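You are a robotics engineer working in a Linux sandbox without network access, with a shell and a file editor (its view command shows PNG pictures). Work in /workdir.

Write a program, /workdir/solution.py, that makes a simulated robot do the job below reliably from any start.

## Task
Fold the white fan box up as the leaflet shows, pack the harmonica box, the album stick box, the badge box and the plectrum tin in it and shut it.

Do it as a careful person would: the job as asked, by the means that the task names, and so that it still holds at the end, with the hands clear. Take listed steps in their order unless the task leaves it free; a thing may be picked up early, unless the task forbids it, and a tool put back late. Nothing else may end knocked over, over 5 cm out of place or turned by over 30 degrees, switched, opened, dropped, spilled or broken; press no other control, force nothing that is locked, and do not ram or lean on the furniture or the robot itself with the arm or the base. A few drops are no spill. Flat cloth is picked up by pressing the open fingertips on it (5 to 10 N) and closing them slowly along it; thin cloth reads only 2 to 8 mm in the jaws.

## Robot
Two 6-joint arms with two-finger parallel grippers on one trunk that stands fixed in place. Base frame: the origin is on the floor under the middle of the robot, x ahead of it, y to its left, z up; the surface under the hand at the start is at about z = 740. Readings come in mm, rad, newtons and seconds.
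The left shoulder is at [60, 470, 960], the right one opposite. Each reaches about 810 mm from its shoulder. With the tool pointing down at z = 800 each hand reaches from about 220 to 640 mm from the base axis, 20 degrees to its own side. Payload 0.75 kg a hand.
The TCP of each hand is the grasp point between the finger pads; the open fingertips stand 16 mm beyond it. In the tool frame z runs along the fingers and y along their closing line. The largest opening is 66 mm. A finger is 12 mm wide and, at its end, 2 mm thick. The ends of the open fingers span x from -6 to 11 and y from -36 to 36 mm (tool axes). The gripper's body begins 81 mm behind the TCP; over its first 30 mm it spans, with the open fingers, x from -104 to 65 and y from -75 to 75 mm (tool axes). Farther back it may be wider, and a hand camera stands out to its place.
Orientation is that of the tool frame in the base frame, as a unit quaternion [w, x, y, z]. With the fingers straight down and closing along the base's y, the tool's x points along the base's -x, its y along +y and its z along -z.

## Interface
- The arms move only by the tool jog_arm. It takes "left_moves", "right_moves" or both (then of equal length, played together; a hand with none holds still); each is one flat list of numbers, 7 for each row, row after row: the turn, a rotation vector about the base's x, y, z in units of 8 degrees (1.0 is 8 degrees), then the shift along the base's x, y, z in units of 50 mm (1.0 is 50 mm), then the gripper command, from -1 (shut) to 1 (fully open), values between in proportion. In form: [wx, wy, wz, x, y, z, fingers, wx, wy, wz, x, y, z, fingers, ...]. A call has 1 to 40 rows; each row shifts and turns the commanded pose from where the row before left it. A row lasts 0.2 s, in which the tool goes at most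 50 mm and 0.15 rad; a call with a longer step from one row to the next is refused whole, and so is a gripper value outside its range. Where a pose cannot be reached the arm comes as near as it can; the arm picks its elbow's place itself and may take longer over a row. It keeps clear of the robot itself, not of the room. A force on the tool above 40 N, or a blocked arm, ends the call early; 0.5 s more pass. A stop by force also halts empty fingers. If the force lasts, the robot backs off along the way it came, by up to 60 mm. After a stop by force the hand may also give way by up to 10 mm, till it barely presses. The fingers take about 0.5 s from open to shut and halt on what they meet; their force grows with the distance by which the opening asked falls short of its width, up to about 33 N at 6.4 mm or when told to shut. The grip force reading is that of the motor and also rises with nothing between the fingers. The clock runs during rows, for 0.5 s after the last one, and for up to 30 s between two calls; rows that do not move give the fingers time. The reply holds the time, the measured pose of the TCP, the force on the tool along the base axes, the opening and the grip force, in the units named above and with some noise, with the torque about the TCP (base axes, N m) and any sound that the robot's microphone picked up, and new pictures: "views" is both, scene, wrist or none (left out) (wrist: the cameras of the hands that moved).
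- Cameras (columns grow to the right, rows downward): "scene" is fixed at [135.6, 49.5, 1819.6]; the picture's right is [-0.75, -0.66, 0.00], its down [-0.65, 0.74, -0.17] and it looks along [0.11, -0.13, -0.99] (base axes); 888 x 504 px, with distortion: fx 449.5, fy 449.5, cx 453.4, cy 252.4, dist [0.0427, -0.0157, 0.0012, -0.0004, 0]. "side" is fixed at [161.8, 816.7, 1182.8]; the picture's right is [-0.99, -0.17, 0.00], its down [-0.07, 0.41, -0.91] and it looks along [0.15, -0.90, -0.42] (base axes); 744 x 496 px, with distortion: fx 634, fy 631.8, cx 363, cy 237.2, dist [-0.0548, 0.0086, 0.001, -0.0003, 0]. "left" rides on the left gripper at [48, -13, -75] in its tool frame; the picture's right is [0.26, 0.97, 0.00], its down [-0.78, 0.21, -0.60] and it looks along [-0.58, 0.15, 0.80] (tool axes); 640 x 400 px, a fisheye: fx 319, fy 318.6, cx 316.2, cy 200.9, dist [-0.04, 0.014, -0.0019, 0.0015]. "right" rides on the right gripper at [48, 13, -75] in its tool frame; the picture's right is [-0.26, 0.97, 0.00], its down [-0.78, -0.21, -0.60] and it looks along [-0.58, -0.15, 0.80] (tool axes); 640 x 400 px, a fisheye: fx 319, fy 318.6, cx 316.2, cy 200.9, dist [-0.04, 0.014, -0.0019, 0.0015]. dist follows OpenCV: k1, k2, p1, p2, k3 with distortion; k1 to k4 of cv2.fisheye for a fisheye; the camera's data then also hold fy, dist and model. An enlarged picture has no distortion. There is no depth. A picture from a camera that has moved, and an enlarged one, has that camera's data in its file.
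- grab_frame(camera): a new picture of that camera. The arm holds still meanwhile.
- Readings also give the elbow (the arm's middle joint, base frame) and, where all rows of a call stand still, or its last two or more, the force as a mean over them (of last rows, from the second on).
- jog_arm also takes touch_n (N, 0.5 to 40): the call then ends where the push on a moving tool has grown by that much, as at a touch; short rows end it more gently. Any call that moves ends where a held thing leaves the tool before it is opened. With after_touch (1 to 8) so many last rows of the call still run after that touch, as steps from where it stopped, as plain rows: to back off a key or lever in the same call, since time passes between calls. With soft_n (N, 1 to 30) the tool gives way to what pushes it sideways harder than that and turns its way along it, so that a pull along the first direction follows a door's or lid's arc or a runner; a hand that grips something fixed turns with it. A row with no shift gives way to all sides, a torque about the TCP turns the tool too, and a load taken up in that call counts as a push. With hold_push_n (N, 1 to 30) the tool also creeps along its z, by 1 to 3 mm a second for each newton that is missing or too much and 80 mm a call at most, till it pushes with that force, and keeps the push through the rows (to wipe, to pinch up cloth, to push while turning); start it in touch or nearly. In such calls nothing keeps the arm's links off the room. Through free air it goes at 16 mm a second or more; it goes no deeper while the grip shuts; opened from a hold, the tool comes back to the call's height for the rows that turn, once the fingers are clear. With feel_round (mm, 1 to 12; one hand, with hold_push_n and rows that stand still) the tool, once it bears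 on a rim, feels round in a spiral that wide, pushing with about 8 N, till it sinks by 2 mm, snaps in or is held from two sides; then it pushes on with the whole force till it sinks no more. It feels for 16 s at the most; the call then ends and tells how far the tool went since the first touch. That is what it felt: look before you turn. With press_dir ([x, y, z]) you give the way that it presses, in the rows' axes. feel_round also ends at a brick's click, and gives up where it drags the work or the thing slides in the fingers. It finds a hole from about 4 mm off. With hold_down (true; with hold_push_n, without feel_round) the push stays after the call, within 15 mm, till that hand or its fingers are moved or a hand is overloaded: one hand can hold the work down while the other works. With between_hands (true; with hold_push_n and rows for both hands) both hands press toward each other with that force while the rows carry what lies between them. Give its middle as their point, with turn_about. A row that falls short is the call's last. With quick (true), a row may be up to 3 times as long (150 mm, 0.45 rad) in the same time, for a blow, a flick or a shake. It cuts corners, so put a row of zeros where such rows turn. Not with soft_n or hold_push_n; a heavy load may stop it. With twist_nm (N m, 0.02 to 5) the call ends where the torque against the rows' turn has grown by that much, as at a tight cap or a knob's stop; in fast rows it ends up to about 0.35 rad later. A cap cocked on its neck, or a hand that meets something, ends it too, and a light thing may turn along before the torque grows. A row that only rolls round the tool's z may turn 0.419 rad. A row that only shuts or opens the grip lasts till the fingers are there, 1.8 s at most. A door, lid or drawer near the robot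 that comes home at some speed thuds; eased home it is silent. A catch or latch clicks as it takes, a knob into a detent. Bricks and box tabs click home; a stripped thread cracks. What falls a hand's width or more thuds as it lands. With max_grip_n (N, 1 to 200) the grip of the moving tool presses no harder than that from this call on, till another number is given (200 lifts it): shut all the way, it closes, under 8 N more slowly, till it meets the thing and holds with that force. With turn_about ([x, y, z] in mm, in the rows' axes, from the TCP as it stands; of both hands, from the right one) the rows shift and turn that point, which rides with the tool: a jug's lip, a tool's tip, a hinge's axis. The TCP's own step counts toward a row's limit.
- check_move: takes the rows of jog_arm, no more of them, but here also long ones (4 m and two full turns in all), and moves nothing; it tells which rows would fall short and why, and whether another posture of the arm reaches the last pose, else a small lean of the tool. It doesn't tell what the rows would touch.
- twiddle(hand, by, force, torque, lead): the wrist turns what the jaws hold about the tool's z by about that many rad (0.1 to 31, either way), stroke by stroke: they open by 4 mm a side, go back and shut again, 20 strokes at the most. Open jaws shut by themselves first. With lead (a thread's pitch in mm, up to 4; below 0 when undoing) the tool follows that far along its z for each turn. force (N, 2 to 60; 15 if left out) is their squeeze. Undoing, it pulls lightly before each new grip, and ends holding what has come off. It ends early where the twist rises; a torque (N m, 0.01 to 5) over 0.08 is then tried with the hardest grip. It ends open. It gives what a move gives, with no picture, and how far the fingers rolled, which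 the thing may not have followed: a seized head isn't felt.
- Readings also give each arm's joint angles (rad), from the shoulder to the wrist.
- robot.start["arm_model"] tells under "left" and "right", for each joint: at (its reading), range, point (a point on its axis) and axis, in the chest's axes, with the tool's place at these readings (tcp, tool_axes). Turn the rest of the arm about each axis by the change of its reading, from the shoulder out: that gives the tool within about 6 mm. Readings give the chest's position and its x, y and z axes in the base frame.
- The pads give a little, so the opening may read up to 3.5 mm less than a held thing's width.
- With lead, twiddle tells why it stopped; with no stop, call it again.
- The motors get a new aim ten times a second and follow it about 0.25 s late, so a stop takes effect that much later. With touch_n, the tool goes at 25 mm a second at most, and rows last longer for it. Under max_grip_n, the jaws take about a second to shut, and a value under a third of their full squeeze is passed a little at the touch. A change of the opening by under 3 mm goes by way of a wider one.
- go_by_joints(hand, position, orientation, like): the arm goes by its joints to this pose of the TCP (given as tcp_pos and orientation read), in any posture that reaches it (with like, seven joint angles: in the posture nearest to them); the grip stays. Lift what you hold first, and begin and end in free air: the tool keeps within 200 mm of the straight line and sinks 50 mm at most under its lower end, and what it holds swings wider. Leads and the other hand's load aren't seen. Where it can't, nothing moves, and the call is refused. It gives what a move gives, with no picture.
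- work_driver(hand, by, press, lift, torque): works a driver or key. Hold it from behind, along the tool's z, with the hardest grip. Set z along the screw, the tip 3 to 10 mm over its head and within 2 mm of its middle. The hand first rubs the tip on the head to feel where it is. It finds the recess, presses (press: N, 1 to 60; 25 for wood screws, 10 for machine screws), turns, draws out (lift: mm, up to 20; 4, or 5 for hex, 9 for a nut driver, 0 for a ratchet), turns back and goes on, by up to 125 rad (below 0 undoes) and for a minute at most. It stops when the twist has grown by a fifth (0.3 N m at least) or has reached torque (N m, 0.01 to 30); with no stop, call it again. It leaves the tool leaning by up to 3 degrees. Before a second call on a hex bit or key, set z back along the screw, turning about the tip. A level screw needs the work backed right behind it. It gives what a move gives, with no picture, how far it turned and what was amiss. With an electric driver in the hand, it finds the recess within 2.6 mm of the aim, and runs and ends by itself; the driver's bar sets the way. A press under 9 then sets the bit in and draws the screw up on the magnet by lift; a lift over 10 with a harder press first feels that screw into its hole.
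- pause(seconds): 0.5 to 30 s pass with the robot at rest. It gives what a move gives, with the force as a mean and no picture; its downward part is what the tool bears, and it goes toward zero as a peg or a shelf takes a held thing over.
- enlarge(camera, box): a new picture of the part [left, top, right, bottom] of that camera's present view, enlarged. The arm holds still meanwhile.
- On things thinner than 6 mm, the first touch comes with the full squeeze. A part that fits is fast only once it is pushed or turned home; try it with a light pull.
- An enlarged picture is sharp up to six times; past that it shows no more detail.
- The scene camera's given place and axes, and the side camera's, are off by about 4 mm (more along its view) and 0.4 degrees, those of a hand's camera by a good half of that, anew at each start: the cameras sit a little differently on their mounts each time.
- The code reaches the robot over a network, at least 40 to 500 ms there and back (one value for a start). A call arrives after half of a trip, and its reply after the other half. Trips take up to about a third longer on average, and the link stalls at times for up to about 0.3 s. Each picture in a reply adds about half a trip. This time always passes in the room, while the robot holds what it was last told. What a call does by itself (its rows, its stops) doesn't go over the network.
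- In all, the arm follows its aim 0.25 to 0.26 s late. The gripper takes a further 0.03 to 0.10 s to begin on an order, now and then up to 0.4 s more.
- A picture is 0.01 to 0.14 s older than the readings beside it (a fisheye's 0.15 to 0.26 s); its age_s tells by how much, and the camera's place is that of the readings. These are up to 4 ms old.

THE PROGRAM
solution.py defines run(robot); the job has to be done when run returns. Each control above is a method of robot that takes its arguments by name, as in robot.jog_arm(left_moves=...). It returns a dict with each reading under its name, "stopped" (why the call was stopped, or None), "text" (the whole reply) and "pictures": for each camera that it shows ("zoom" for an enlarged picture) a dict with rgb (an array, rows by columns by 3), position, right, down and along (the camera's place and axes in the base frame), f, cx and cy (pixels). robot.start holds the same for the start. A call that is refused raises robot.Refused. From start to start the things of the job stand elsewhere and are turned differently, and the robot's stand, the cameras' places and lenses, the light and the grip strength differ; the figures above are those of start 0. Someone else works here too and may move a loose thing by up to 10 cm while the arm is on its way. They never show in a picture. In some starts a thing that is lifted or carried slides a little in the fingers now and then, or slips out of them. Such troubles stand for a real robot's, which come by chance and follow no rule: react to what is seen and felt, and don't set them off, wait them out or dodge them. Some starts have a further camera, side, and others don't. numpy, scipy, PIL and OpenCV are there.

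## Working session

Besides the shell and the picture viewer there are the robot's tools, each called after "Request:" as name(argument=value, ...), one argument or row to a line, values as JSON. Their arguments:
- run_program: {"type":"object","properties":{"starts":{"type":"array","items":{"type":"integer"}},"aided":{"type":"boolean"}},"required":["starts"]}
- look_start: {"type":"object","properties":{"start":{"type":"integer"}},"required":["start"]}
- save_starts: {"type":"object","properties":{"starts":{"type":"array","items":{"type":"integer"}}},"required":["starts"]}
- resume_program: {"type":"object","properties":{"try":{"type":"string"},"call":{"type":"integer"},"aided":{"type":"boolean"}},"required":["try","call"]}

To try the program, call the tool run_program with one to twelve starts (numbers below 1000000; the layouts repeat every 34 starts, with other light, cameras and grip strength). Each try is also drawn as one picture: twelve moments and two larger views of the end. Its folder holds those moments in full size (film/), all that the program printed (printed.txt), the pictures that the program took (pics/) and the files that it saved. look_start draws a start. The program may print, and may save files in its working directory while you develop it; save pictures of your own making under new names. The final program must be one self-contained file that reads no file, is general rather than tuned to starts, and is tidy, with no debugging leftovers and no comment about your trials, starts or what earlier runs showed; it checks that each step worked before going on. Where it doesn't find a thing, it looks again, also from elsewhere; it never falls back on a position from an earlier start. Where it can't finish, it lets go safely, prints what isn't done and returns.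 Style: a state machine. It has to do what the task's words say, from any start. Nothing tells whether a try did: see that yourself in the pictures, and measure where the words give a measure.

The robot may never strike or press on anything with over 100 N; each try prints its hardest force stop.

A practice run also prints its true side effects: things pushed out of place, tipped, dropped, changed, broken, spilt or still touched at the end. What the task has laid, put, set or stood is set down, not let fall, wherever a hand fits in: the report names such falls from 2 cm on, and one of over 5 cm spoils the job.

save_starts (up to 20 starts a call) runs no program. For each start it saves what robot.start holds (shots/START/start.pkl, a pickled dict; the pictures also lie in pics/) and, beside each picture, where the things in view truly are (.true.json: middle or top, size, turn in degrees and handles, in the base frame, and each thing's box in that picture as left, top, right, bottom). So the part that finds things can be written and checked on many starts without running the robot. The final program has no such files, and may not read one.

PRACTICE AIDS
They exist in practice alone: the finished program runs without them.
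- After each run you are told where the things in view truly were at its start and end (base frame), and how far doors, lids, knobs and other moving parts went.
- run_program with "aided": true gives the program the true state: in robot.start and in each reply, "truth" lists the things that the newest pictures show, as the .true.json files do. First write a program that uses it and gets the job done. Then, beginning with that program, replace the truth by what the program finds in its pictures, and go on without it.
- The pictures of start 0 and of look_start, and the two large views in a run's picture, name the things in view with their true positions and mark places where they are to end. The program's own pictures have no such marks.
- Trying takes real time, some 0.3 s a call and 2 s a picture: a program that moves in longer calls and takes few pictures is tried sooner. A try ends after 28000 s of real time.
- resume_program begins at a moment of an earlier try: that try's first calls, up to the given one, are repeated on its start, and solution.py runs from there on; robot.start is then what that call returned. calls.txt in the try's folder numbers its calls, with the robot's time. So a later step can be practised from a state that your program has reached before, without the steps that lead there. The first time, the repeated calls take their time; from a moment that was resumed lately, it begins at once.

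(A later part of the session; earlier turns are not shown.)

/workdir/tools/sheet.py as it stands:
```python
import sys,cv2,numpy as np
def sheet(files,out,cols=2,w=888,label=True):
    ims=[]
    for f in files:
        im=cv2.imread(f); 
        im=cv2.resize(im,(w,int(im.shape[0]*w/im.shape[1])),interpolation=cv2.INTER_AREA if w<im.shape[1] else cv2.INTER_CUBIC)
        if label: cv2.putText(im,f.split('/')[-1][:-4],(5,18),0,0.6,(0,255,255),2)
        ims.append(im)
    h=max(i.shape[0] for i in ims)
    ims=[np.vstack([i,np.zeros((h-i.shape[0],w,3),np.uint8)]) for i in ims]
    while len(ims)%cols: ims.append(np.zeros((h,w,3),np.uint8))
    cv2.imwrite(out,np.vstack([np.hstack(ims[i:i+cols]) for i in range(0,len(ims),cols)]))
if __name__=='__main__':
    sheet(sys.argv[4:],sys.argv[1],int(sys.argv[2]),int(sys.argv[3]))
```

```bash
cd /workdir; cat src/a.py
```

```text
"""Fold the white fan box, pack the four things into it and shut it.

Lengths are in mm, forces in N, angles in degrees unless a name says otherwise.
The box frame has its origin under the middle of the box's floor, X pointing
away from the robot, Y toward the lid and Z up.
"""
import re
from collections import Counter, defaultdict
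from dataclasses import dataclass, field, replace
from itertools import product

import cv2
import numpy as np
from scipy.optimize import least_squares
from scipy.spatial.transform import Rotation

X, Y, Z = np.eye(3)
ZERO = np.zeros(3)
HANDS = ("left", "right")
SIDES = (1, -1)                 # of the box: away from the robot, and toward it
OTHER = {"left": "right", "right": "left"}
OPEN = 66.0                     # widest opening of the jaws
TIP = 16.0                      # fingertips beyond the TCP
JOINTS = [0, 1, 3, 4, 5, 6]     # the joints that move, among the seven that are read


class Fault(Exception):
    """A step did not have the effect that it should have."""


# ---------------------------------------------------------------- geometry

def vec(*values):
    return np.array(values, float)


def norm(v):
    return float(np.linalg.norm(v))


def unit(v):
    return np.asarray(v, float) / norm(v)


def cos_sin(angle):
    return np.cos(np.radians(angle)), np.sin(np.radians(angle))


def rot(rotvec):
    angle = norm(rotvec)
    if angle < 1e-12:
        return np.eye(3)
    x, y, z = np.asarray(rotvec) / angle
    k = np.array([[0, -z, y], [z, 0, -x], [-y, x, 0]])
    return np.eye(3) + np.sin(angle) * k + (1 - np.cos(angle)) * k @ k


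def turn(axis, angle):
    return rot(axis * np.radians(angle))


def rotvec(matrix):
    return Rotation.from_matrix(matrix).as_rotvec()


def tool(azimuth, tilt):
    """Tool axes with the fingers down, tilted toward an azimuth and closing across it."""
    return turn(Z, azimuth) @ turn(Y, -tilt) @ np.diag([-1.0, 1.0, -1.0])


@dataclass
class Pose:
    p: np.ndarray
    R: np.ndarray

    def __matmul__(self, other):
        return Pose(self.p + self.R @ other.p, self.R @ other.R)

    def __call__(self, points):
        return np.asarray(points, float) @ self.R.T + self.p

    def inverse(self):
        return Pose(-self.R.T @ self.p, self.R.T)

    def nudged(self, change):
        """Shifted (mm) and turned (degrees) in its own axes."""
        return self @ Pose(change[:3], rot(np.radians(change[3:6])))


# ---------------------------------------------------------------- the arms

class Chain:
    """Kinematics of one arm, up to the point between its fingertips."""

    def __init__(self, model, chest):
        self.at = np.array(model["at"])[JOINTS]
        self.limits = np.array(model["range"])[JOINTS]
        self.axes = np.array([chest.R @ unit(model["axis"][i]) for i in JOINTS])
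        self.points = chest(np.array(model["point"])[JOINTS])
        axes = Rotation.from_matrix(chest.R @ np.array(model["tool_axes"]).T).as_matrix()
        self.home = Pose(chest(model["tcp"]) + TIP * axes[:, 2], axes)

    def links(self, q):
        """Fingertip pose, and every joint's axis and place."""
        R, t = np.eye(3), np.zeros(3)
        axes, points = np.empty((6, 3)), np.empty((6, 3))
        for i in range(6):
            axes[i], points[i] = R @ self.axes[i], R @ self.points[i] + t
            r = rot(self.axes[i] * (q[i] - self.at[i]))
            t, R = t + R @ (self.points[i] - r @ self.points[i]), R @ r
        return Pose(t, R) @ self.home, axes, points

    def forward(self, q):
        return self.links(q)[0]

    def inverse(self, pose):
        """Elbow-up joint angles for a pose, and how far they fall short of it."""
        shoulder, elbow, wrist = self.points[[1, 2, 4]]
        upper, fore = norm(elbow - shoulder), norm(wrist - elbow)

        def spread(w):
            r = min(norm(w), upper + fore - 0.1)
            rise = np.arccos(np.clip((upper**2 + r**2 - fore**2) / (2 * upper * r), -1, 1))
            bend = np.arccos(np.clip((r**2 - upper**2 - fore**2) / (2 * upper * fore), -1, 1))
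            return vec(np.arctan2(w[1], w[0]) * self.axes[0, 2], np.arccos(w[2] / norm(w)) - rise, bend)

        change = pose.R @ self.home.R.T
        w = pose.p + change @ (wrist - self.home.p) - shoulder
        zero = self.at[:3] - spread(wrist - shoulder)
        q = np.zeros(6)
        for _ in range(60):
            q[:3] = zero + spread(w)
            if q[1] < self.limits[1, 1] - 0.01:
                break
            w[:2] *= 0.997
        arm = np.eye(3)
        for i in range(3):
            arm = arm @ rot(self.axes[i] * (q[i] - self.at[i]))
        basis = np.array([self.axes[3], self.axes[4], np.cross(self.axes[3], self.axes[4])]).T
        m = basis.T @ arm.T @ change @ rot(self.axes[4] * self.at[4]) @ basis
        q[3:] = (np.arctan2(m[1, 0], -m[2, 0]) + self.at[3], np.arccos(np.clip(m[0, 0], -1, 1)),
                 np.arctan2(m[0, 1], m[0, 2]) + self.at[5])
        q[3:] = (q[3:] + np.pi) % (2 * np.pi) - np.pi
        q = np.clip(q, self.limits[:, 0], self.limits[:, 1])
        got = self.forward(q)
        return q, norm(got.p - pose.p) + 200 * norm(rotvec(got.R @ pose.R.T))


@dataclass
class Aim:
    """A waypoint of the fingertips. What is left out stays as it was."""
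    p: np.ndarray = None
    R: np.ndarray = None
    opening: float = None
    force: np.ndarray = None    # to be exerted there
    speed: float = None         # mm a row
    firm: np.ndarray = None     # keeps the joints' friction loaded along this direction
    swing: bool = False         # go by the joints, though no lower than a straight line's lower end


class Arm:
    """One soft arm: its calibration, and the commands that bring it where it should be."""
    STIFFNESS = vec(90, 320, 220, 80, 100, 15)                      # N m / rad
    PLAY = vec(5, 5.2, 8.5, 2.5, 2.8, 7.5) / 1000                   # rad lost to friction
    PLAY_BY_LOAD = vec(0, 0.85, 0, 0, 0, 0) / 1000
    SAG = vec(-0.7, 3.5, 7, 1, 0.7, -2) / 1000
    SAG_BY_LOAD = vec(0, 2, 0, 6, 9, 0) / 1000
    TURN = 0.115                                                    # rad a row

    def __init__(self, chain):
        self.chain = chain
        self.offset = np.zeros(6)       # true less read joint angles, rad
        self.mount = np.zeros(6)        # the hand camera's place less its nominal one
        self.trim = np.zeros(6)
        self.lead = np.zeros(6)
        self.read = self.q = self.loaded = self.command = chain.at
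        self.aim = Aim(chain.home.p, chain.home.R, OPEN, ZERO)
        self.reported, self.opening = chain.home, OPEN

    def take(self, reply, hand):
        w, x, y, z = reply[hand + "_orientation"]
        R = Rotation.from_quat([x, y, z, w]).as_matrix()
        self.reported = Pose(np.array(reply[hand + "_tcp_pos"]) + TIP * R[:, 2], R)
        q, short = self.chain.inverse(self.reported)
        self.read = q if short < 1.5 else np.array(reply[hand + "_joint angles"])[JOINTS]
        self.opening = reply[hand + "_gripper_width"]

    @property
    def pose(self):
        return self.chain.forward(self.read + self.offset)

    def cost(self, pose):
        """How awkward a pose is for the arm; 10 or more when it is out of reach."""
        q, short = self.chain.inverse(pose)
        stretch = norm(self.chain.links(q)[2][4] - self.chain.points[1])
        return (10 * short + abs(q[3]) + 0.5 * abs(q[5]) + 4 * max(0, 0.6 - q[4]) + 4 * max(0, q[4] - 1.9)
                + 20 * max(0, abs(q[5]) - 2.6) + max(0, stretch - 570) / 5)

    def reaches(self, pose):
        q, short = self.chain.inverse(pose)
        return short < 1 and q[1] - self.offset[1] < self.chain.limits[1, 1] - 0.03

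    @property
    def error(self):
        return self.pose.p - self.aim.p

    @staticmethod
    def weight(tip, axes, points):
        """The torque that the arm's own weight puts on each joint."""
        masses = [(0.8, (points[1] + points[2]) / 2, 1), (0.9, (points[2] + points[4]) / 2, 3),
                  (0.9, 0.6 * points[4] + 0.4 * tip.p - 8 * tip.R[:, 0], 5)]
        return sum(-0.0098 * kg * np.cross(axes, at - points)[:, 2] * (np.arange(6) <= last) for kg, at, last in masses)

    def drive(self, q, aim):
        """Set the joint command that gives q and the aim's force, despite sag and friction."""
        tip, axes, points = self.chain.links(q)
        jacobian, weight = np.cross(axes, tip.p - points), self.weight(tip, axes, points)
        loaded = q + jacobian @ aim.force / 1000 / self.STIFFNESS
        if aim.firm is None:
            self.lead = np.clip(self.lead + (loaded - self.loaded) / 0.001, -1, 1)
        else:
            self.lead = np.clip(np.sign(jacobian @ aim.firm) + (q - self.q) / 0.002, -1, 1)
        self.q, self.loaded, self.aim = q, loaded, aim
        self.command = (loaded - self.offset - self.trim - self.SAG - self.SAG_BY_LOAD * weight
                        + self.lead * (self.PLAY + self.PLAY_BY_LOAD * abs(weight)))

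    def plan(self, way):
        """One (joint angles, aim) for each row along the waypoints."""
        rows, q, last = [], self.q, self.aim
        for aim in way:
            aim = replace(aim, **{k: getattr(last, k) for k in ("p", "R", "opening", "force")
                                  if getattr(aim, k) is None})
            speed, twist = aim.speed or 33, rotvec(aim.R @ last.R.T)
            if aim.swing:
                end = self.chain.inverse(aim)[0]
                poses = [self.chain.forward(q + (end - q) * t) for t in np.linspace(0, 1, 9)]
                count = max(abs(end - q).max() / 0.2, *(
                    8 * max(norm(a.p - b.p) / speed, norm(rotvec(a.R @ b.R.T)) / self.TURN)
                    for a, b in zip(poses, poses[1:])))
            else:
                count = max(norm(aim.p - last.p) / speed, norm(twist) / self.TURN)
            count = int(np.ceil(max(count, norm(aim.force - last.force) / 8, 1) - 1e-6))
            for t in np.arange(1, count + 1) / count:
                if aim.swing:
                    joints = q + (end - q) * t
                    pose = self.chain.forward(joints)
                    if pose.p[2] < min(last.p[2], aim.p[2]) - 1:
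                        pose.p[2] = min(last.p[2], aim.p[2]) - 1
                        joints = self.chain.inverse(pose)[0]
                else:
                    pose = Pose(last.p + (aim.p - last.p) * t, rot(twist * t) @ last.R)
                    joints = self.chain.inverse(pose)[0]
                rows.append((joints, Aim(pose.p, pose.R, last.opening + (aim.opening - last.opening) * t,
                                         last.force + (aim.force - last.force) * t, firm=aim.firm)))
            q, last = rows[-1]
        return rows

    def row(self, q, aim):
        before = self.chain.forward(self.command)
        self.drive(q, aim)
        after = self.chain.forward(self.command)
        shift = after.p - before.p - TIP * (after.R - before.R)[:, 2]
        return vec(*(rotvec(after.R @ before.R.T) / np.radians(8)), *(shift / 50),
                   np.clip(2 * aim.opening / OPEN - 1, -1, 1))

    def give_way(self):
        """Aim at the place where the arm stands, as the robot does after a stop."""
        self.lead = np.zeros(6)
        self.q = self.loaded = self.read + self.offset
        self.drive(self.q, Aim(self.pose.p, self.pose.R, self.aim.opening, ZERO))


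class Rig:
    """The robot: both arms, the cameras and the microphone."""

    def __init__(self, robot):
        self.robot = robot
        chest = Pose(np.array(robot.start["chest position"], float),
                     Rotation.from_matrix(np.array(robot.start["chest axes"]).T).as_matrix())
        self.arms = {h: Arm(Chain(robot.start["arm_model"][h], chest)) for h in HANDS}
        self.scene = robot.start["pictures"]["scene"]
        self.scene_fix = Pose(ZERO, np.eye(3))
        self.white = {"scene": white_of(self.scene)}
        self.clicks = 0
        self.take(robot.start)
        for arm in self.arms.values():
            arm.give_way()

    def take(self, reply):
        for hand, arm in self.arms.items():
            if hand + "_tcp_pos" in reply:
                arm.take(reply, hand)
        self.clicks += sum(line.count("click") for line in reply["text"].splitlines() if "heard" in line)
        return reply

    def call(self, name, **arguments):
        try:
            return self.take(getattr(self.robot, name)(**arguments))
        except self.robot.Refused as refusal:
            raise Fault(f"{name} was refused: {refusal}") from None

    def anchor(self, hand, pose):
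        """Go to a pose in free air by an absolute command, from which the rows then count."""
        arm = self.arms[hand]
        arm.trim = np.zeros(6)
        arm.drive(arm.chain.inverse(pose)[0], Aim(pose.p, pose.R, arm.aim.opening, ZERO))
        self.send_command(hand)

    def send_command(self, hand):
        arm = self.arms[hand]
        sent = arm.chain.forward(arm.command)
        x, y, z, w = Rotation.from_matrix(sent.R).as_quat().tolist()
        return self.call("go_by_joints", hand=hand, position=(sent.p - TIP * sent.R[:, 2]).tolist(),
                         orientation=[w, x, y, z], like=np.insert(arm.command, 2, 0).tolist())

    def restore_command(self, hand):
        """Take up the command that a stop has dropped; by a row if the other hand bars going by the joints."""
        try:
            return self.send_command(hand)
        except Fault:
            arm = self.arms[hand]
            q, aim = arm.q, arm.aim
            arm.give_way()
            return self.call("jog_arm", quick=True, **{hand + "_moves": arm.row(q, aim).tolist()})

    def move(self, rest=0, settle=False, loaded=False, exact=True, **ways):
        """Lead one or both hands along waypoints; with settle, learn from where they end in free air.

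        Card that slides out of the jaws also stops a call, which matters only to a loaded hand.
        Unless exact, a hand may fall short of waypoints that are out of its reach.
        """
        plans = {h: self.arms[h].plan(way) for h, way in ways.items()}
        done, count = 0, max(map(len, plans.values())) + rest
        while done < count:
            arguments, steps = {}, range(done, min(done + 40, count))
            before = {hand: dict(vars(self.arms[hand])) for hand in plans}
            for hand, plan in plans.items():
                rows = np.array([self.arms[hand].row(*plan[min(i, len(plan) - 1)]) for i in steps])
                arguments[hand + "_moves"] = rows.ravel().tolist()
                if max(map(norm, rows[:, :3])) > 1.07 or max(map(norm, rows[:, 3:6])) > 0.995:
                    arguments["quick"] = True
            reply = self.call("jog_arm", **arguments)
            if reply["stopped"]:
                if loaded or "left the tool" not in reply["stopped"]:
                    for arm in self.arms.values():
                        arm.give_way()
                    raise Fault(reply["stopped"])
                row = re.search(r"row (\d+)", reply["stopped"])
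                steps = steps[:int(row[1])] if row else steps
                for hand, plan in plans.items():
                    vars(self.arms[hand]).update(before[hand])
                    self.arms[hand].take(reply, hand)
                    for i in steps:
                        self.arms[hand].drive(*plan[min(i, len(plan) - 1)])
                for _ in range(3):
                    if not any(self.restore_command(hand)["stopped"] for hand in HANDS):
                        break
            shortfalls = re.findall(r"short by ([\d.]+) mm and ([\d.]+) rad", reply["text"])
            if exact and any(float(mm) > 6 or float(rad) > 0.07 for mm, rad in shortfalls):
                for hand in plans:
                    self.arms[hand].give_way()
                raise Fault("a hand fell short of its aim")
            done += len(steps)
        if settle:
            for hand in plans:
                arm = self.arms[hand]
                if norm(arm.chain.forward(arm.q).p - arm.pose.p) > 15:
                    raise Fault(f"the {hand} hand is not where it was sent")
                arm.trim = arm.trim + 0.7 * (arm.read + arm.offset - arm.q)

    def go(self, hand, *way, **options):
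        self.move(**{hand: way}, **options)

    def hand_view(self, hand):
        picture = self.call("grab_frame", camera=hand)["pictures"][hand]
        arm = self.arms[hand]
        seat = arm.reported.inverse() @ camera_pose(picture)
        white = self.white.setdefault(hand, white_of(picture))
        return View(picture, arm.pose @ seat.nudged(arm.mount), white, hand, arm.read, seat)

    def scene_view(self, around=None):
        """The whole scene picture, or the part of it around some points, enlarged."""
        if around is None:
            picture = self.call("grab_frame", camera="scene")["pictures"]["scene"]
        else:
            whole = View(self.scene, self.scene_fix @ camera_pose(self.scene), None)
            uv = whole.project(around)
            box = np.clip([uv.min(0), uv.max(0)], 0, whole.size).astype(int)
            if (box[1] - box[0]).min() < 16:
                return self.scene_view()
            picture = self.call("enlarge", camera="scene", box=box.ravel().tolist())["pictures"]["zoom"]
        return View(picture, self.scene_fix @ camera_pose(picture), self.white["scene"])
```

```bash
cd /workdir; ls runs/078_start110/pics | awk -F_ '$1>=354' | grep png | tr '\n' ' '; sed -n 420,470p runs/078_start110/calls.txt; ls runs/078_start110
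```

```text
354_zoom.png 355_zoom.png 356_zoom.png 357_zoom.png 358_zoom.png 361_right.png 363_right.png 369_zoom.png 370_right.png 376_zoom.png 377_zoom.png 378_zoom.png 379_zoom.png 380_zoom.png 381_zoom.png 382_zoom.png 385_left.png 387_left.png 393_zoom.png 394_left.png 400_zoom.png 401_zoom.png 402_zoom.png 403_zoom.png 404_zoom.png 405_zoom.png 406_zoom.png 408_right.png 411_right.png 419_zoom.png 420_zoom.png 421_zoom.png 422_zoom.png 423_zoom.png 424_zoom.png 426_right.png 428_right.png 437_zoom.png 438_zoom.png 439_zoom.png 440_zoom.png 441_zoom.png 442_zoom.png 444_right.png 446_right.png 454_zoom.png 455_zoom.png 456_zoom.png 457_zoom.png 458_zoom.png 459_zoom.png 462_right.png 464_right.png 470_zoom.png 471_right.png 477_zoom.png 478_zoom.png 479_zoom.png 480_zoom.png 481_zoom.png 482_zoom.png 483_zoom.png 485_right.png 487_right.png 494_zoom.png 495_zoom.png 498_right.png 507_zoom.png 508_zoom.png 511_left.png 515_right.png 522_zoom.png 523_zoom.png 525_left.png 529_right.png 536_zoom.png 537_zoom.png 539_left.png 544_right.png 551_zoom.png 552_zoom.png 554_left.png 558_right.png 565_zoom.png 566_zoom.png 568_left.png 572_right.png 580_zoom.png 581_zoom.png 583_left.png 587_right.png 420 839.0 s jog_arm
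421 839.4 s enlarge
422 840.1 s grab_frame
423 842.0 s jog_arm
424 843.9 s jog_arm
425 847.4 s jog_arm
426 848.9 s jog_arm
427 851.0 s go_by_joints
428 851.4 s enlarge
429 852.0 s enlarge
430 852.7 s enlarge
431 853.3 s enlarge
432 853.9 s enlarge
433 854.6 s enlarge
434 855.1 s enlarge
435 858.5 s jog_arm
436 858.8 s grab_frame
437 860.6 s jog_arm
438 860.9 s grab_frame
439 863.1 s jog_arm
440 864.8 s jog_arm
441 876.4 s jog_arm
442 877.7 s jog_arm
443 882.5 s jog_arm
444 882.9 s enlarge
445 883.6 s enlarge
446 885.5 s jog_arm
447 890.4 s jog_arm
448 890.8 s grab_frame
449 892.7 s jog_arm
450 894.6 s jog_arm
451 898.1 s jog_arm
452 899.3 s jog_arm
453 900.4 s go_by_joints
454 902.6 s jog_arm
455 904.3 s jog_arm
456 906.7 s go_by_joints
457 907.0 s enlarge
458 907.6 s enlarge
459 912.5 s jog_arm
460 912.8 s grab_frame
461 914.2 s jog_arm
462 916.1 s go_by_joints
463 920.7 s jog_arm
464 921.1 s grab_frame
465 922.5 s jog_arm
466 924.4 s go_by_joints
467 925.8 s jog_arm
468 926.9 s go_by_joints
469 928.1 s jog_arm
470 929.1 s go_by_joints
calls.txt
film
film.png
pics
printed.txt
solution.py
```

```bash
cd /workdir; sed -n 1,200p src/c.py
```

```text
# ---------------------------------------------------------------- the bench

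BOARD_TOP = 749.0
BOARD_DEPTH = 330.0
SITE = vec(408, -90, BOARD_TOP)     # where both hands reach all of the box
STAND_FRONT = 187.0                 # the grippers have to stay ahead of the robot's stand
GRIPPER_CORNERS = [(x, s * y, z) for x, y, z in ((-20, 75, -97), (20, 75, -97), (42, 55, -155), (-100, 0, -118))
                   for s in (1, -1)]
REST = {"left": Pose(vec(80, 230, 960), tool(-85, 0)), "right": Pose(vec(80, -230, 960), tool(85, 0))}
LOOKOUT = {"left": Aim(vec(300, 200, 980), tool(0, -15), OPEN), "right": Aim(vec(300, -200, 980), tool(0, -15), OPEN)}


@dataclass(eq=False)
class Hold:
    """Where on its middle line a hand presses the card on the board."""
    hand: str
    y: float
    R: np.ndarray
    opening: float = 50


FLOOR_BY_LEFT = Hold("left", 35, tool(-90, 40))
FLOOR_BY_LEFT_NARROW = Hold("left", 35, tool(-90, 42), 30)
FLOOR_BY_RIGHT = Hold("right", -30, tool(90, 35))
LID_BY_RIGHT = Hold("right", 140, tool(90, 40))
LID_BY_LEFT = Hold("left", 170, tool(-90, 30))


class Bench:
    """What is known of the box and the board, and the moves that every step uses."""

    def __init__(self, robot):
        self.rig = Rig(robot)
        self.arms = self.rig.arms
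        self.box = None
        self.view = None            # the latest look at the box
        self.locked = set()         # creases that no longer spring back
        self.resting = set()
        self.holder = None          # the hand that presses the card on the board

    def at(self, p, R, opening, by=None, force=ZERO, speed=None, firm=None, swing=False):
        """An aim in the box frame; with by, p is the inner face of the finger that pushes that way."""
        p, frame = np.asarray(p, float), self.box.pose
        if by is not None:
            p = p + R[:, 1] * np.sign(R[:, 1] @ by) * opening / 2
        return Aim(frame(p), frame.R @ R, opening, frame.R @ force, speed,
                   None if firm is None else frame.R @ firm, swing)

    def where(self, hand, by=None):
        """Where the fingertips, or the one that pushes along by, are in the box frame."""
        arm = self.arms[hand]
        pose = self.box.pose.inverse() @ arm.pose
        return pose.p if by is None else pose.p - pose.R[:, 1] * np.sign(pose.R[:, 1] @ by) * arm.opening / 2

    def lag(self, hand, direction):
        """How far the hand is short of its aim along a direction of the box frame."""
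        return -self.arms[hand].error @ self.box.pose.R @ direction

    def raised(self, hand, height):
        p = self.arms[hand].aim.p
        return Aim(vec(p[0], p[1], max(p[2], BOARD_TOP + height)), force=ZERO, speed=25)

    def approach(self, hand, aim, height=110):
        """The way over the top to an aim in free air."""
        self.resting.discard(hand)
        if self.holder == hand:
            self.holder = None
        above = vec(aim.p[0], aim.p[1], max(aim.p[2], BOARD_TOP + height))
        return [Aim(force=ZERO), self.raised(hand, height), Aim(above, aim.R, aim.opening, ZERO, 40, swing=True),
                replace(aim, speed=aim.speed or 25)]

    def retire(self, *hands, height=130):
        for hand in hands:
            if hand not in self.resting:
                if self.holder == hand:
                    self.holder = None
                self.rig.go(hand, Aim(force=ZERO), self.raised(hand, height), exact=False)
                self.rig.anchor(hand, REST[hand])
                self.resting.add(hand)

    def view_from(self, hand):
        """A look over the board with a hand's camera."""
        self.rig.go(hand, *self.approach(hand, LOOKOUT[hand], 200), rest=1)
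        view = self.rig.hand_view(hand)
        self.retire(hand)
        return view

    def look(self, *expected):
        """Find the box anew, folded as known or in whichever of the expected ways fits best.

        The first look is from above and close, the second wide; with both hands free, their cameras are next.
        """
        boxes = [self.box.folded(angles) for angles in expected or [{}]]
        corners = np.vstack([box.corners() for box in boxes])
        from_hands = [(hand, 170, 0.45) for hand in HANDS if self.resting == set(HANDS)]
        for hand, margin, least in [(None, 45, 0.45), (None, 170, 0.33), *from_hands]:
            self.view = self.view_from(hand) if hand else self.rig.scene_view(with_margin(corners, margin))
            fits = []
            for box in boxes:
                creases = [name for name, angle in box.angles.items() if angle and name not in self.locked]
                moved = search_box(self.view, box, margin, range(-margin // 6, margin // 6 + 1, 3))
                fits += [fit_box(self.view, guess, creases) for guess in (box, moved)]
            found, count, share = max(fits, key=lambda f: f[1] * f[2])
            if count >= 50 and share >= least:
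                self.box = found
                return
        raise Fault("the box is not to be seen")

    def is_folded(self, crease, angle, short):
        """Whether a panel stands at about this angle: no card shows where it would be if it lay flat or fell short."""
        folded = self.box.folded({crease: angle})
        return all(white_share(self.view, folded, {crease: less}) < 0.45 for less in {0, short})

    def can_hold(self, hold, pose):
        return self.arms[hold.hand].reaches(pose @ Pose(vec(0, hold.y, -20), hold.R))

    def hold(self, hold):
        """Press the card on the board with both fingertips."""
        hand, R, opening = hold.hand, hold.R, hold.opening
        p = vec(0, hold.y, CARD + 5.5 * abs(R[2, 0]))
        self.rig.go(hand, *self.approach(hand, self.at(p + 9 * Z, R, opening), 125), settle=True)
        self.rig.go(hand, self.at(p, R, opening, speed=5), self.at(p, R, opening, force=-28 * Z))
        self.look()
        if abs(self.where(hand)[2] - p[2]) > 7 or norm(self.where(hand) - p) > 20:
            raise Fault(f"the {hand} hand did not come down on the card")
        self.holder = hand

    def is_off(self, stand, mm, degrees):
        off = stand.inverse() @ self.box.pose
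        return norm(off.p) > mm or norm(rotvec(off.R)) > np.radians(degrees)

    def bring(self, goal, point=ZERO):
        """Slide the card under the holding hand until the box frame, above all this point of it, lies as at goal."""
        arm, lag = self.arms[self.holder], 3.0
        press = max(arm.aim.force[2], -28) * Z
        for slack in (3, 3, 3, 4, 5, 6, 8):
            change = goal @ self.box.pose.inverse()
            way, twist = (goal(point) - self.box.pose(point)) * [1, 1, 0], np.degrees(rotvec(change.R)[2])
            if abs(way[0]) < slack and abs(way[1]) < 2 * slack and abs(twist) < 0.7 * slack:
                return
            end = change @ arm.pose
            along = unit((end.p - arm.pose.p) * [1, 1, 0] + 1e-6 * X)
            end.p[2] = arm.aim.p[2]
            R = turn(Z, np.clip(twist / 2, -2, 2)) @ rot(Z * rotvec(end.R @ arm.aim.R.T)[2]) @ arm.aim.R
            self.rig.go(self.holder, Aim(force=5 * along + 0.43 * press), Aim(end.p + lag * along, R, speed=8),
                        Aim(force=press))
            lag = np.clip(-arm.error @ along, 1, 8)
            self.box = Box(goal, self.box.angles)
            self.look()
        raise Fault("the card does not slide to where the hands reach it")

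    def crowding(self, hand, aim):
        """How much farther from the robot an aim must be for the gripper to clear the stand."""
        arm = self.arms[hand]
        sent = arm.chain.forward(arm.chain.inverse(aim)[0] - arm.offset)
        return STAND_FRONT - sent(GRIPPER_CORNERS)[:, 0].min()


# ---------------------------------------------------------------- folding

def poker(inward, R, lean=14, yaw=8):
    """Tool axes near R whose rear finger leans out and leads with its low corner, to catch an edge."""
    z = R[:, 2] / abs(R[2, 2])
    z = unit(z - inward * (z @ inward) + inward * np.tan(np.radians(lean)))
    back = (inward * (z @ inward) - z) * [1, 1, 0]
    y = turn(Z, yaw * np.sign(np.cross(back, inward)[2])) @ inward * np.sign(R[:, 1] @ inward)
    x = unit(np.cross(turn(np.cross(y, Z) * np.sign(y @ inward), lean) @ y, z))
    return np.array([x, np.cross(z, x), z]).T


class Folder(Bench):
    """The folds. Card springs back, so each crease is bent past where it should stay."""

    def touch_edge(self, hand, edge, inward, R):
        """Slide one fingertip along the board against a cut edge; returns where it is."""
        edge = edge + 5.5 * R[:, 0] * np.sign(R[2, 0])

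        def at(depth, force=ZERO, z=0, **more):
            return self.at(edge + depth * inward + z * Z, R, OPEN, inward, force, **more)

        self.rig.go(hand, at(-7, z=5, speed=25), settle=True)
        self.rig.go(hand, at(-7, speed=5), at(-7, -8 * Z), at(-7, 4 * inward - 8 * Z),
                    at(1, 4 * inward - 8 * Z, speed=4), at(1, 10 * inward - 8 * Z, firm=inward))
        return self.where(hand, inward)

    def arc(self, start, inward, R, length, angles, push, lift):
        """Carry an edge round its crease by pushing it toward the crease."""
        way = [self.at(start, R, OPEN, inward, push * inward - Z, firm=inward)]
        for a in angles:
            c, n = cos_sin(a)
            force = push * (inward * c - Z * n) + lift * (0.43 * a + 6.8) / 12 * (inward * n + Z * c)
            way.append(self.at(start + length * (inward * (1 - c) + Z * n), R, OPEN, inward, force, 8, inward))
        return way

    def lift_edge(self, hand, edge, inward, R, length, lift, top):
        """Get a fingertip under a panel that lies flat, and raise it. A first small lift leaves the gap."""
        edge = vec(*edge)
        way = self.approach(hand, self.at(edge - 7 * inward + 25 * Z, R, OPEN, inward))
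```

```bash
cd /workdir/runs/078_start110/pics; python3 ../../../tools/sheet.py /tmp/s1.png 4 480 419_zoom.png 421_zoom.png 426_right.png 428_right.png 437_zoom.png 444_right.png 446_right.png 454_zoom.png 462_right.png 464_right.png 470_zoom.png 471_right.png 477_zoom.png 485_right.png 487_right.png 494_zoom.png 495_zoom.png 498_right.png 507_zoom.png 508_zoom.png
```

```text
(no output)
```

View /tmp/s1.png

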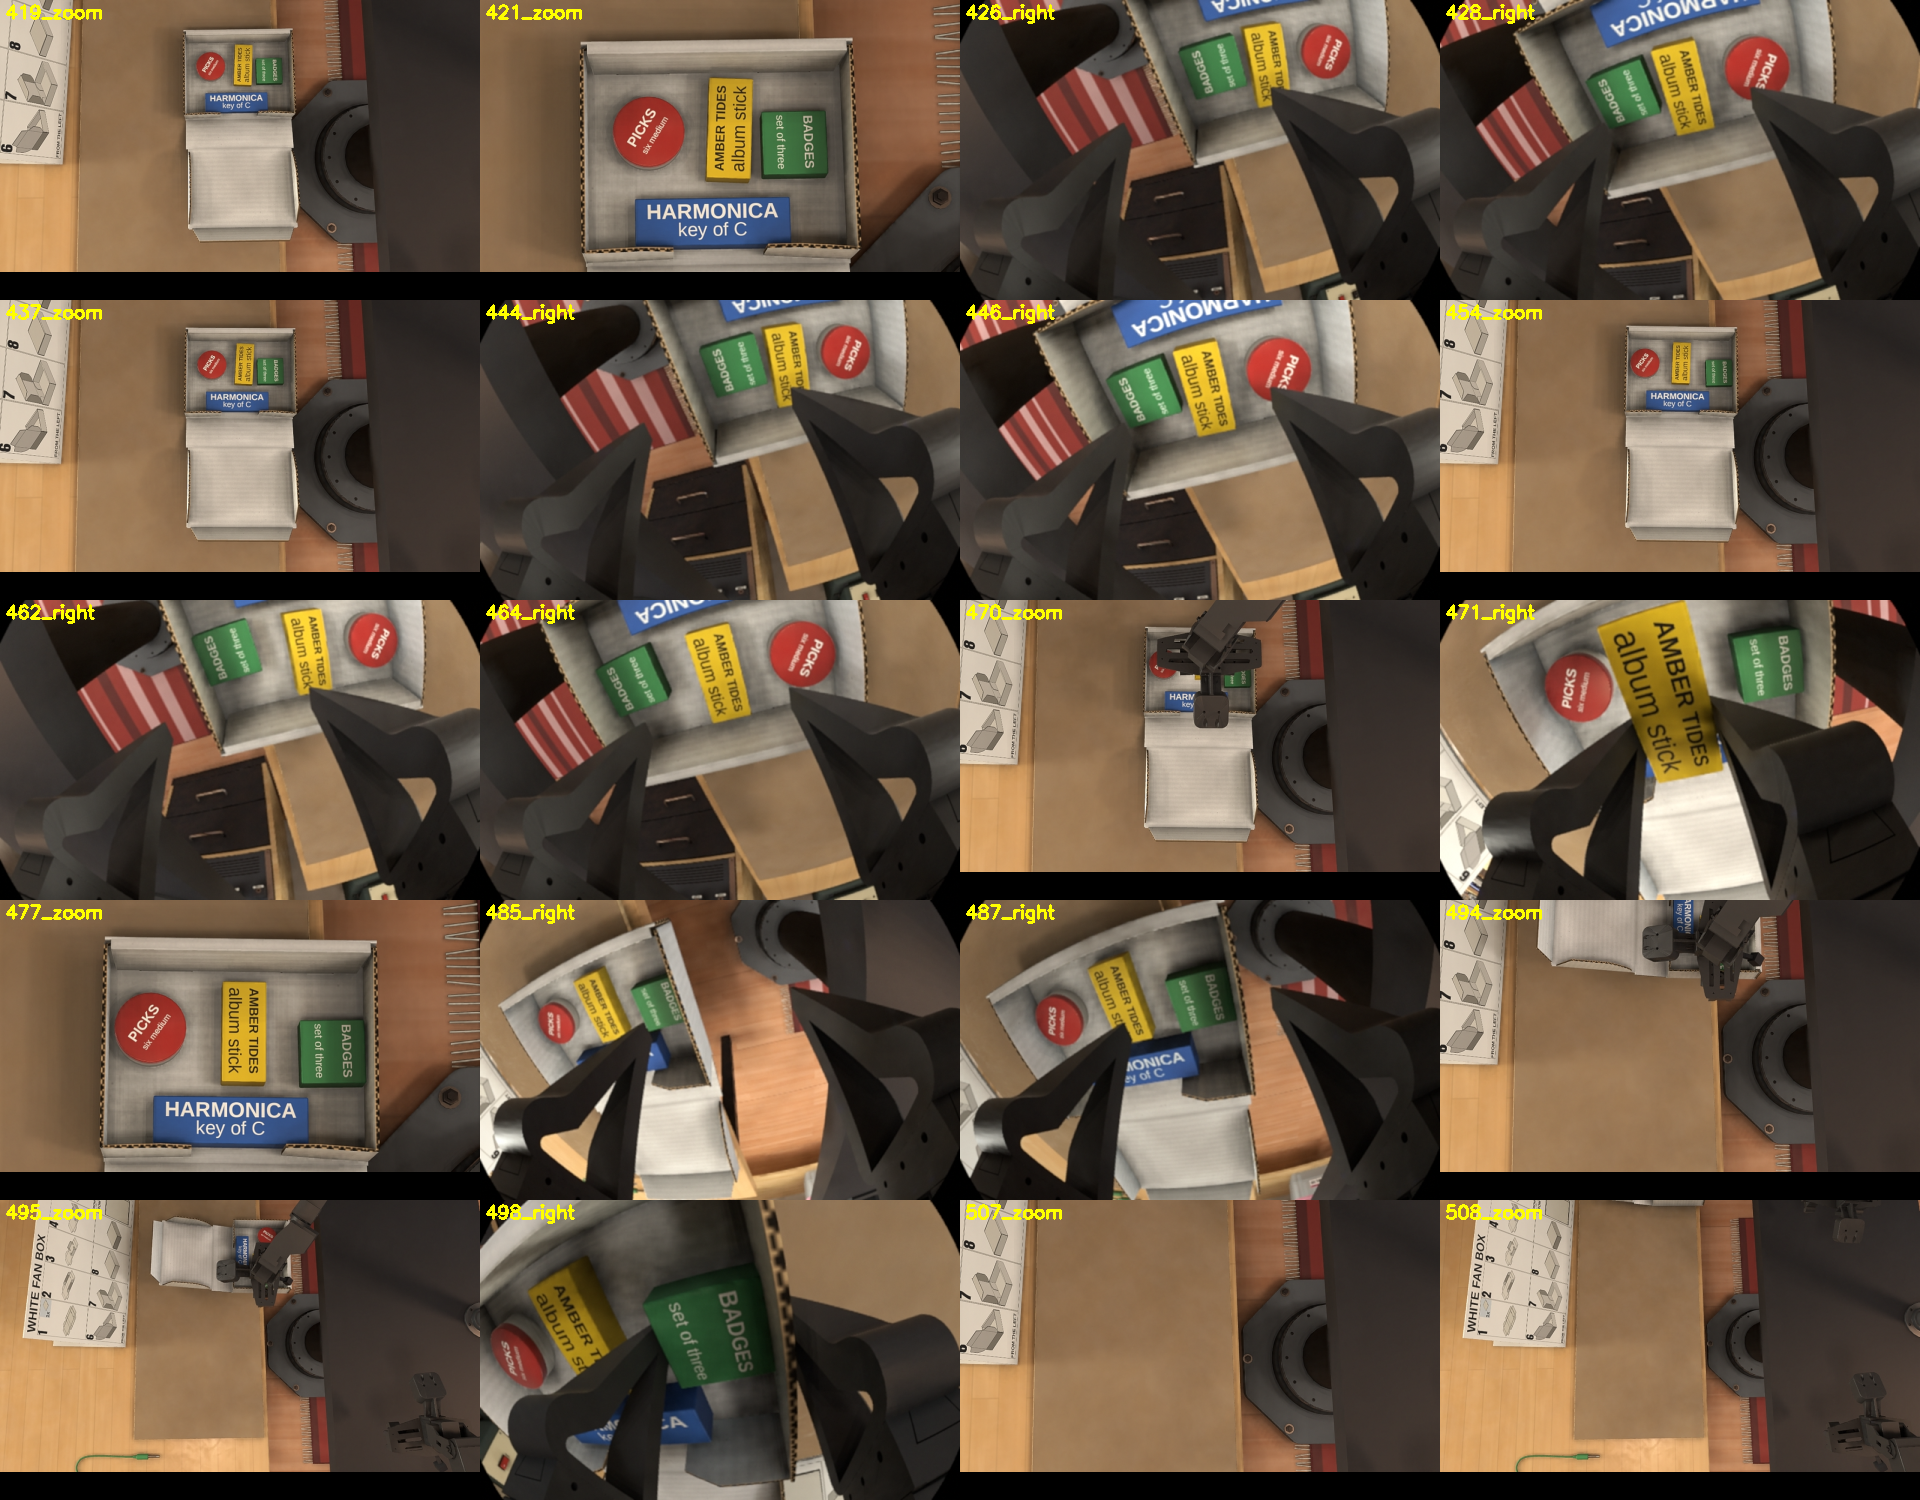

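```bash
cd /workdir; cat runs/078_start109/printed.txt; cd runs/078_start109/pics; ls | grep png | awk -F_ '$1>=300' | tr '\n' ' '; cat ../../../tools/load.py; cat ../../../tools/berths.py
```

```text
pack: stopped in row 14 (right hand): the held thing left the tool; the commanded pose is now the measured one
pack: the fingers do not get round the album stick box
pack: the box is not to be seen
pack: the box is not to be seen
pack: the box is not to be seen
pack: the box is not to be seen
pack: the box is not to be seen
pack: the box is not to be seen
pack: the box is not to be seen
pack: the box is not to be seen
Not done: the box is folded but not fully packed, and not shut.
301_zoom.png 302_left.png 309_zoom.png 310_zoom.png 311_zoom.png 312_zoom.png 313_zoom.png 314_zoom.png 315_zoom.png 317_right.png 319_right.png 332_zoom.png 333_zoom.png 334_scene.png 335_zoom.png 336_zoom.png 337_zoom.png 338_zoom.png 340_right.png 342_right.png 348_zoom.png 349_right.png 355_zoom.png 356_zoom.png 357_zoom.png 358_zoom.png 359_zoom.png 360_zoom.png 361_zoom.png 364_right.png 366_right.png 372_zoom.png 373_right.png 379_zoom.png 380_zoom.png 381_zoom.png 382_zoom.png 383_zoom.png 384_zoom.png 385_zoom.png 388_left.png 390_left.png 396_zoom.png 397_left.png 403_zoom.png 404_zoom.png 405_zoom.png 406_zoom.png 407_zoom.png 408_zoom.png 409_zoom.png 412_right.png 414_right.png 422_zoom.png 423_zoom.png 424_zoom.png 425_zoom.png 426_zoom.png 427_zoom.png 429_right.png 431_right.png 437_zoom.png 438_right.png 445_zoom.png 446_zoom.png 447_zoom.png 448_zoom.png 449_zoom.png 450_zoom.png 451_zoom.png 453_right.png 455_right.png 461_zoom.png 462_zoom.png 466_right.png 475_zoom.png 476_zoom.png 478_left.png 482_right.png 489_zoom.png 490_zoom.png 493_left.png 497_right.png 504_zoom.png 505_zoom.png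 507_left.png 511_right.png 518_zoom.png 519_zoom.png 521_left.png 526_right.png 533_zoom.png 534_zoom.png 536_left.png 540_right.png 547_zoom.png 548_zoom.png 550_left.png 555_right.png 562_zoom.png 563_zoom.png 565_left.png 569_right.png """offline: load(run, n) -> job ; view(run, job, n, cam)"""
import sys,glob,json,os,numpy as np,cv2
os.makedirs('/tmp/off',exist_ok=True); os.chdir('/tmp/off')
src=''.join(open(f'/workdir/src/{f}.py').read() for f in 'abcd')+'\nSPLIT={};TRACE=();SHOTS={};DRAW=False;UNTIL=None;MAXF=9;RESUME=None;STATES=[]\n'+open('/workdir/src/dev.py').read()
exec(src)
def load(run,n):
    u=U(open(glob.glob(f'/workdir/runs/{run}/state_{n:04d}_*.pkl')[0],'rb')); u.spy=type('S',(),dict(all={},n=0))(); return u.load()[2]
def pic(run,name):
    f=glob.glob(f'/workdir/runs/{run}/pics/{name}.png')[0]; d=json.load(open(f[:-4]+'.json')); d['rgb']=cv2.imread(f)[:,:,::-1].copy(); return d
import re,sys,glob,numpy as np
for d in sorted(sum((glob.glob(f'runs/{r}_start*') for r in sys.argv[1:]),[])):
    L=open(d+'/log.txt').read().splitlines()
    i=[k for k,l in enumerate(L) if l.startswith('=== shut')]
    if not i: continue
    i=i[0]; 
    j=max(k for k in range(i) if ' look ' in L[k])
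    m=re.search(r'true \[(.*?)\] (\S+)',L[j+1]); b=np.array(eval(m[1]))[:2]; a=np.radians(float(m[2]))
    e=re.search(r'look \[(.*?)\] (\S+)',L[j]); eb=np.array(e[1].split(),float); ea=np.radians(float(e[2]))
    R=lambda a:np.array([[np.cos(a),np.sin(a)],[-np.sin(a),np.cos(a)]])
    out=[]
    for l in L[j:i]:
        m=re.search(r'find (\w).*? \d+ \[(.*?)\] yaw (\S+).*true \[(.*?)\] (\S+)',l)
        if m: out.append(f"{m[1]} {(R(a)@(np.array(eval(m[4]))[:2]-b)).round().astype(int)}/{(R(ea)@(np.array(m[2].split(),float)[:2]-eb)).round().astype(int)}")
    print(d[5:],*out[-4:])
```

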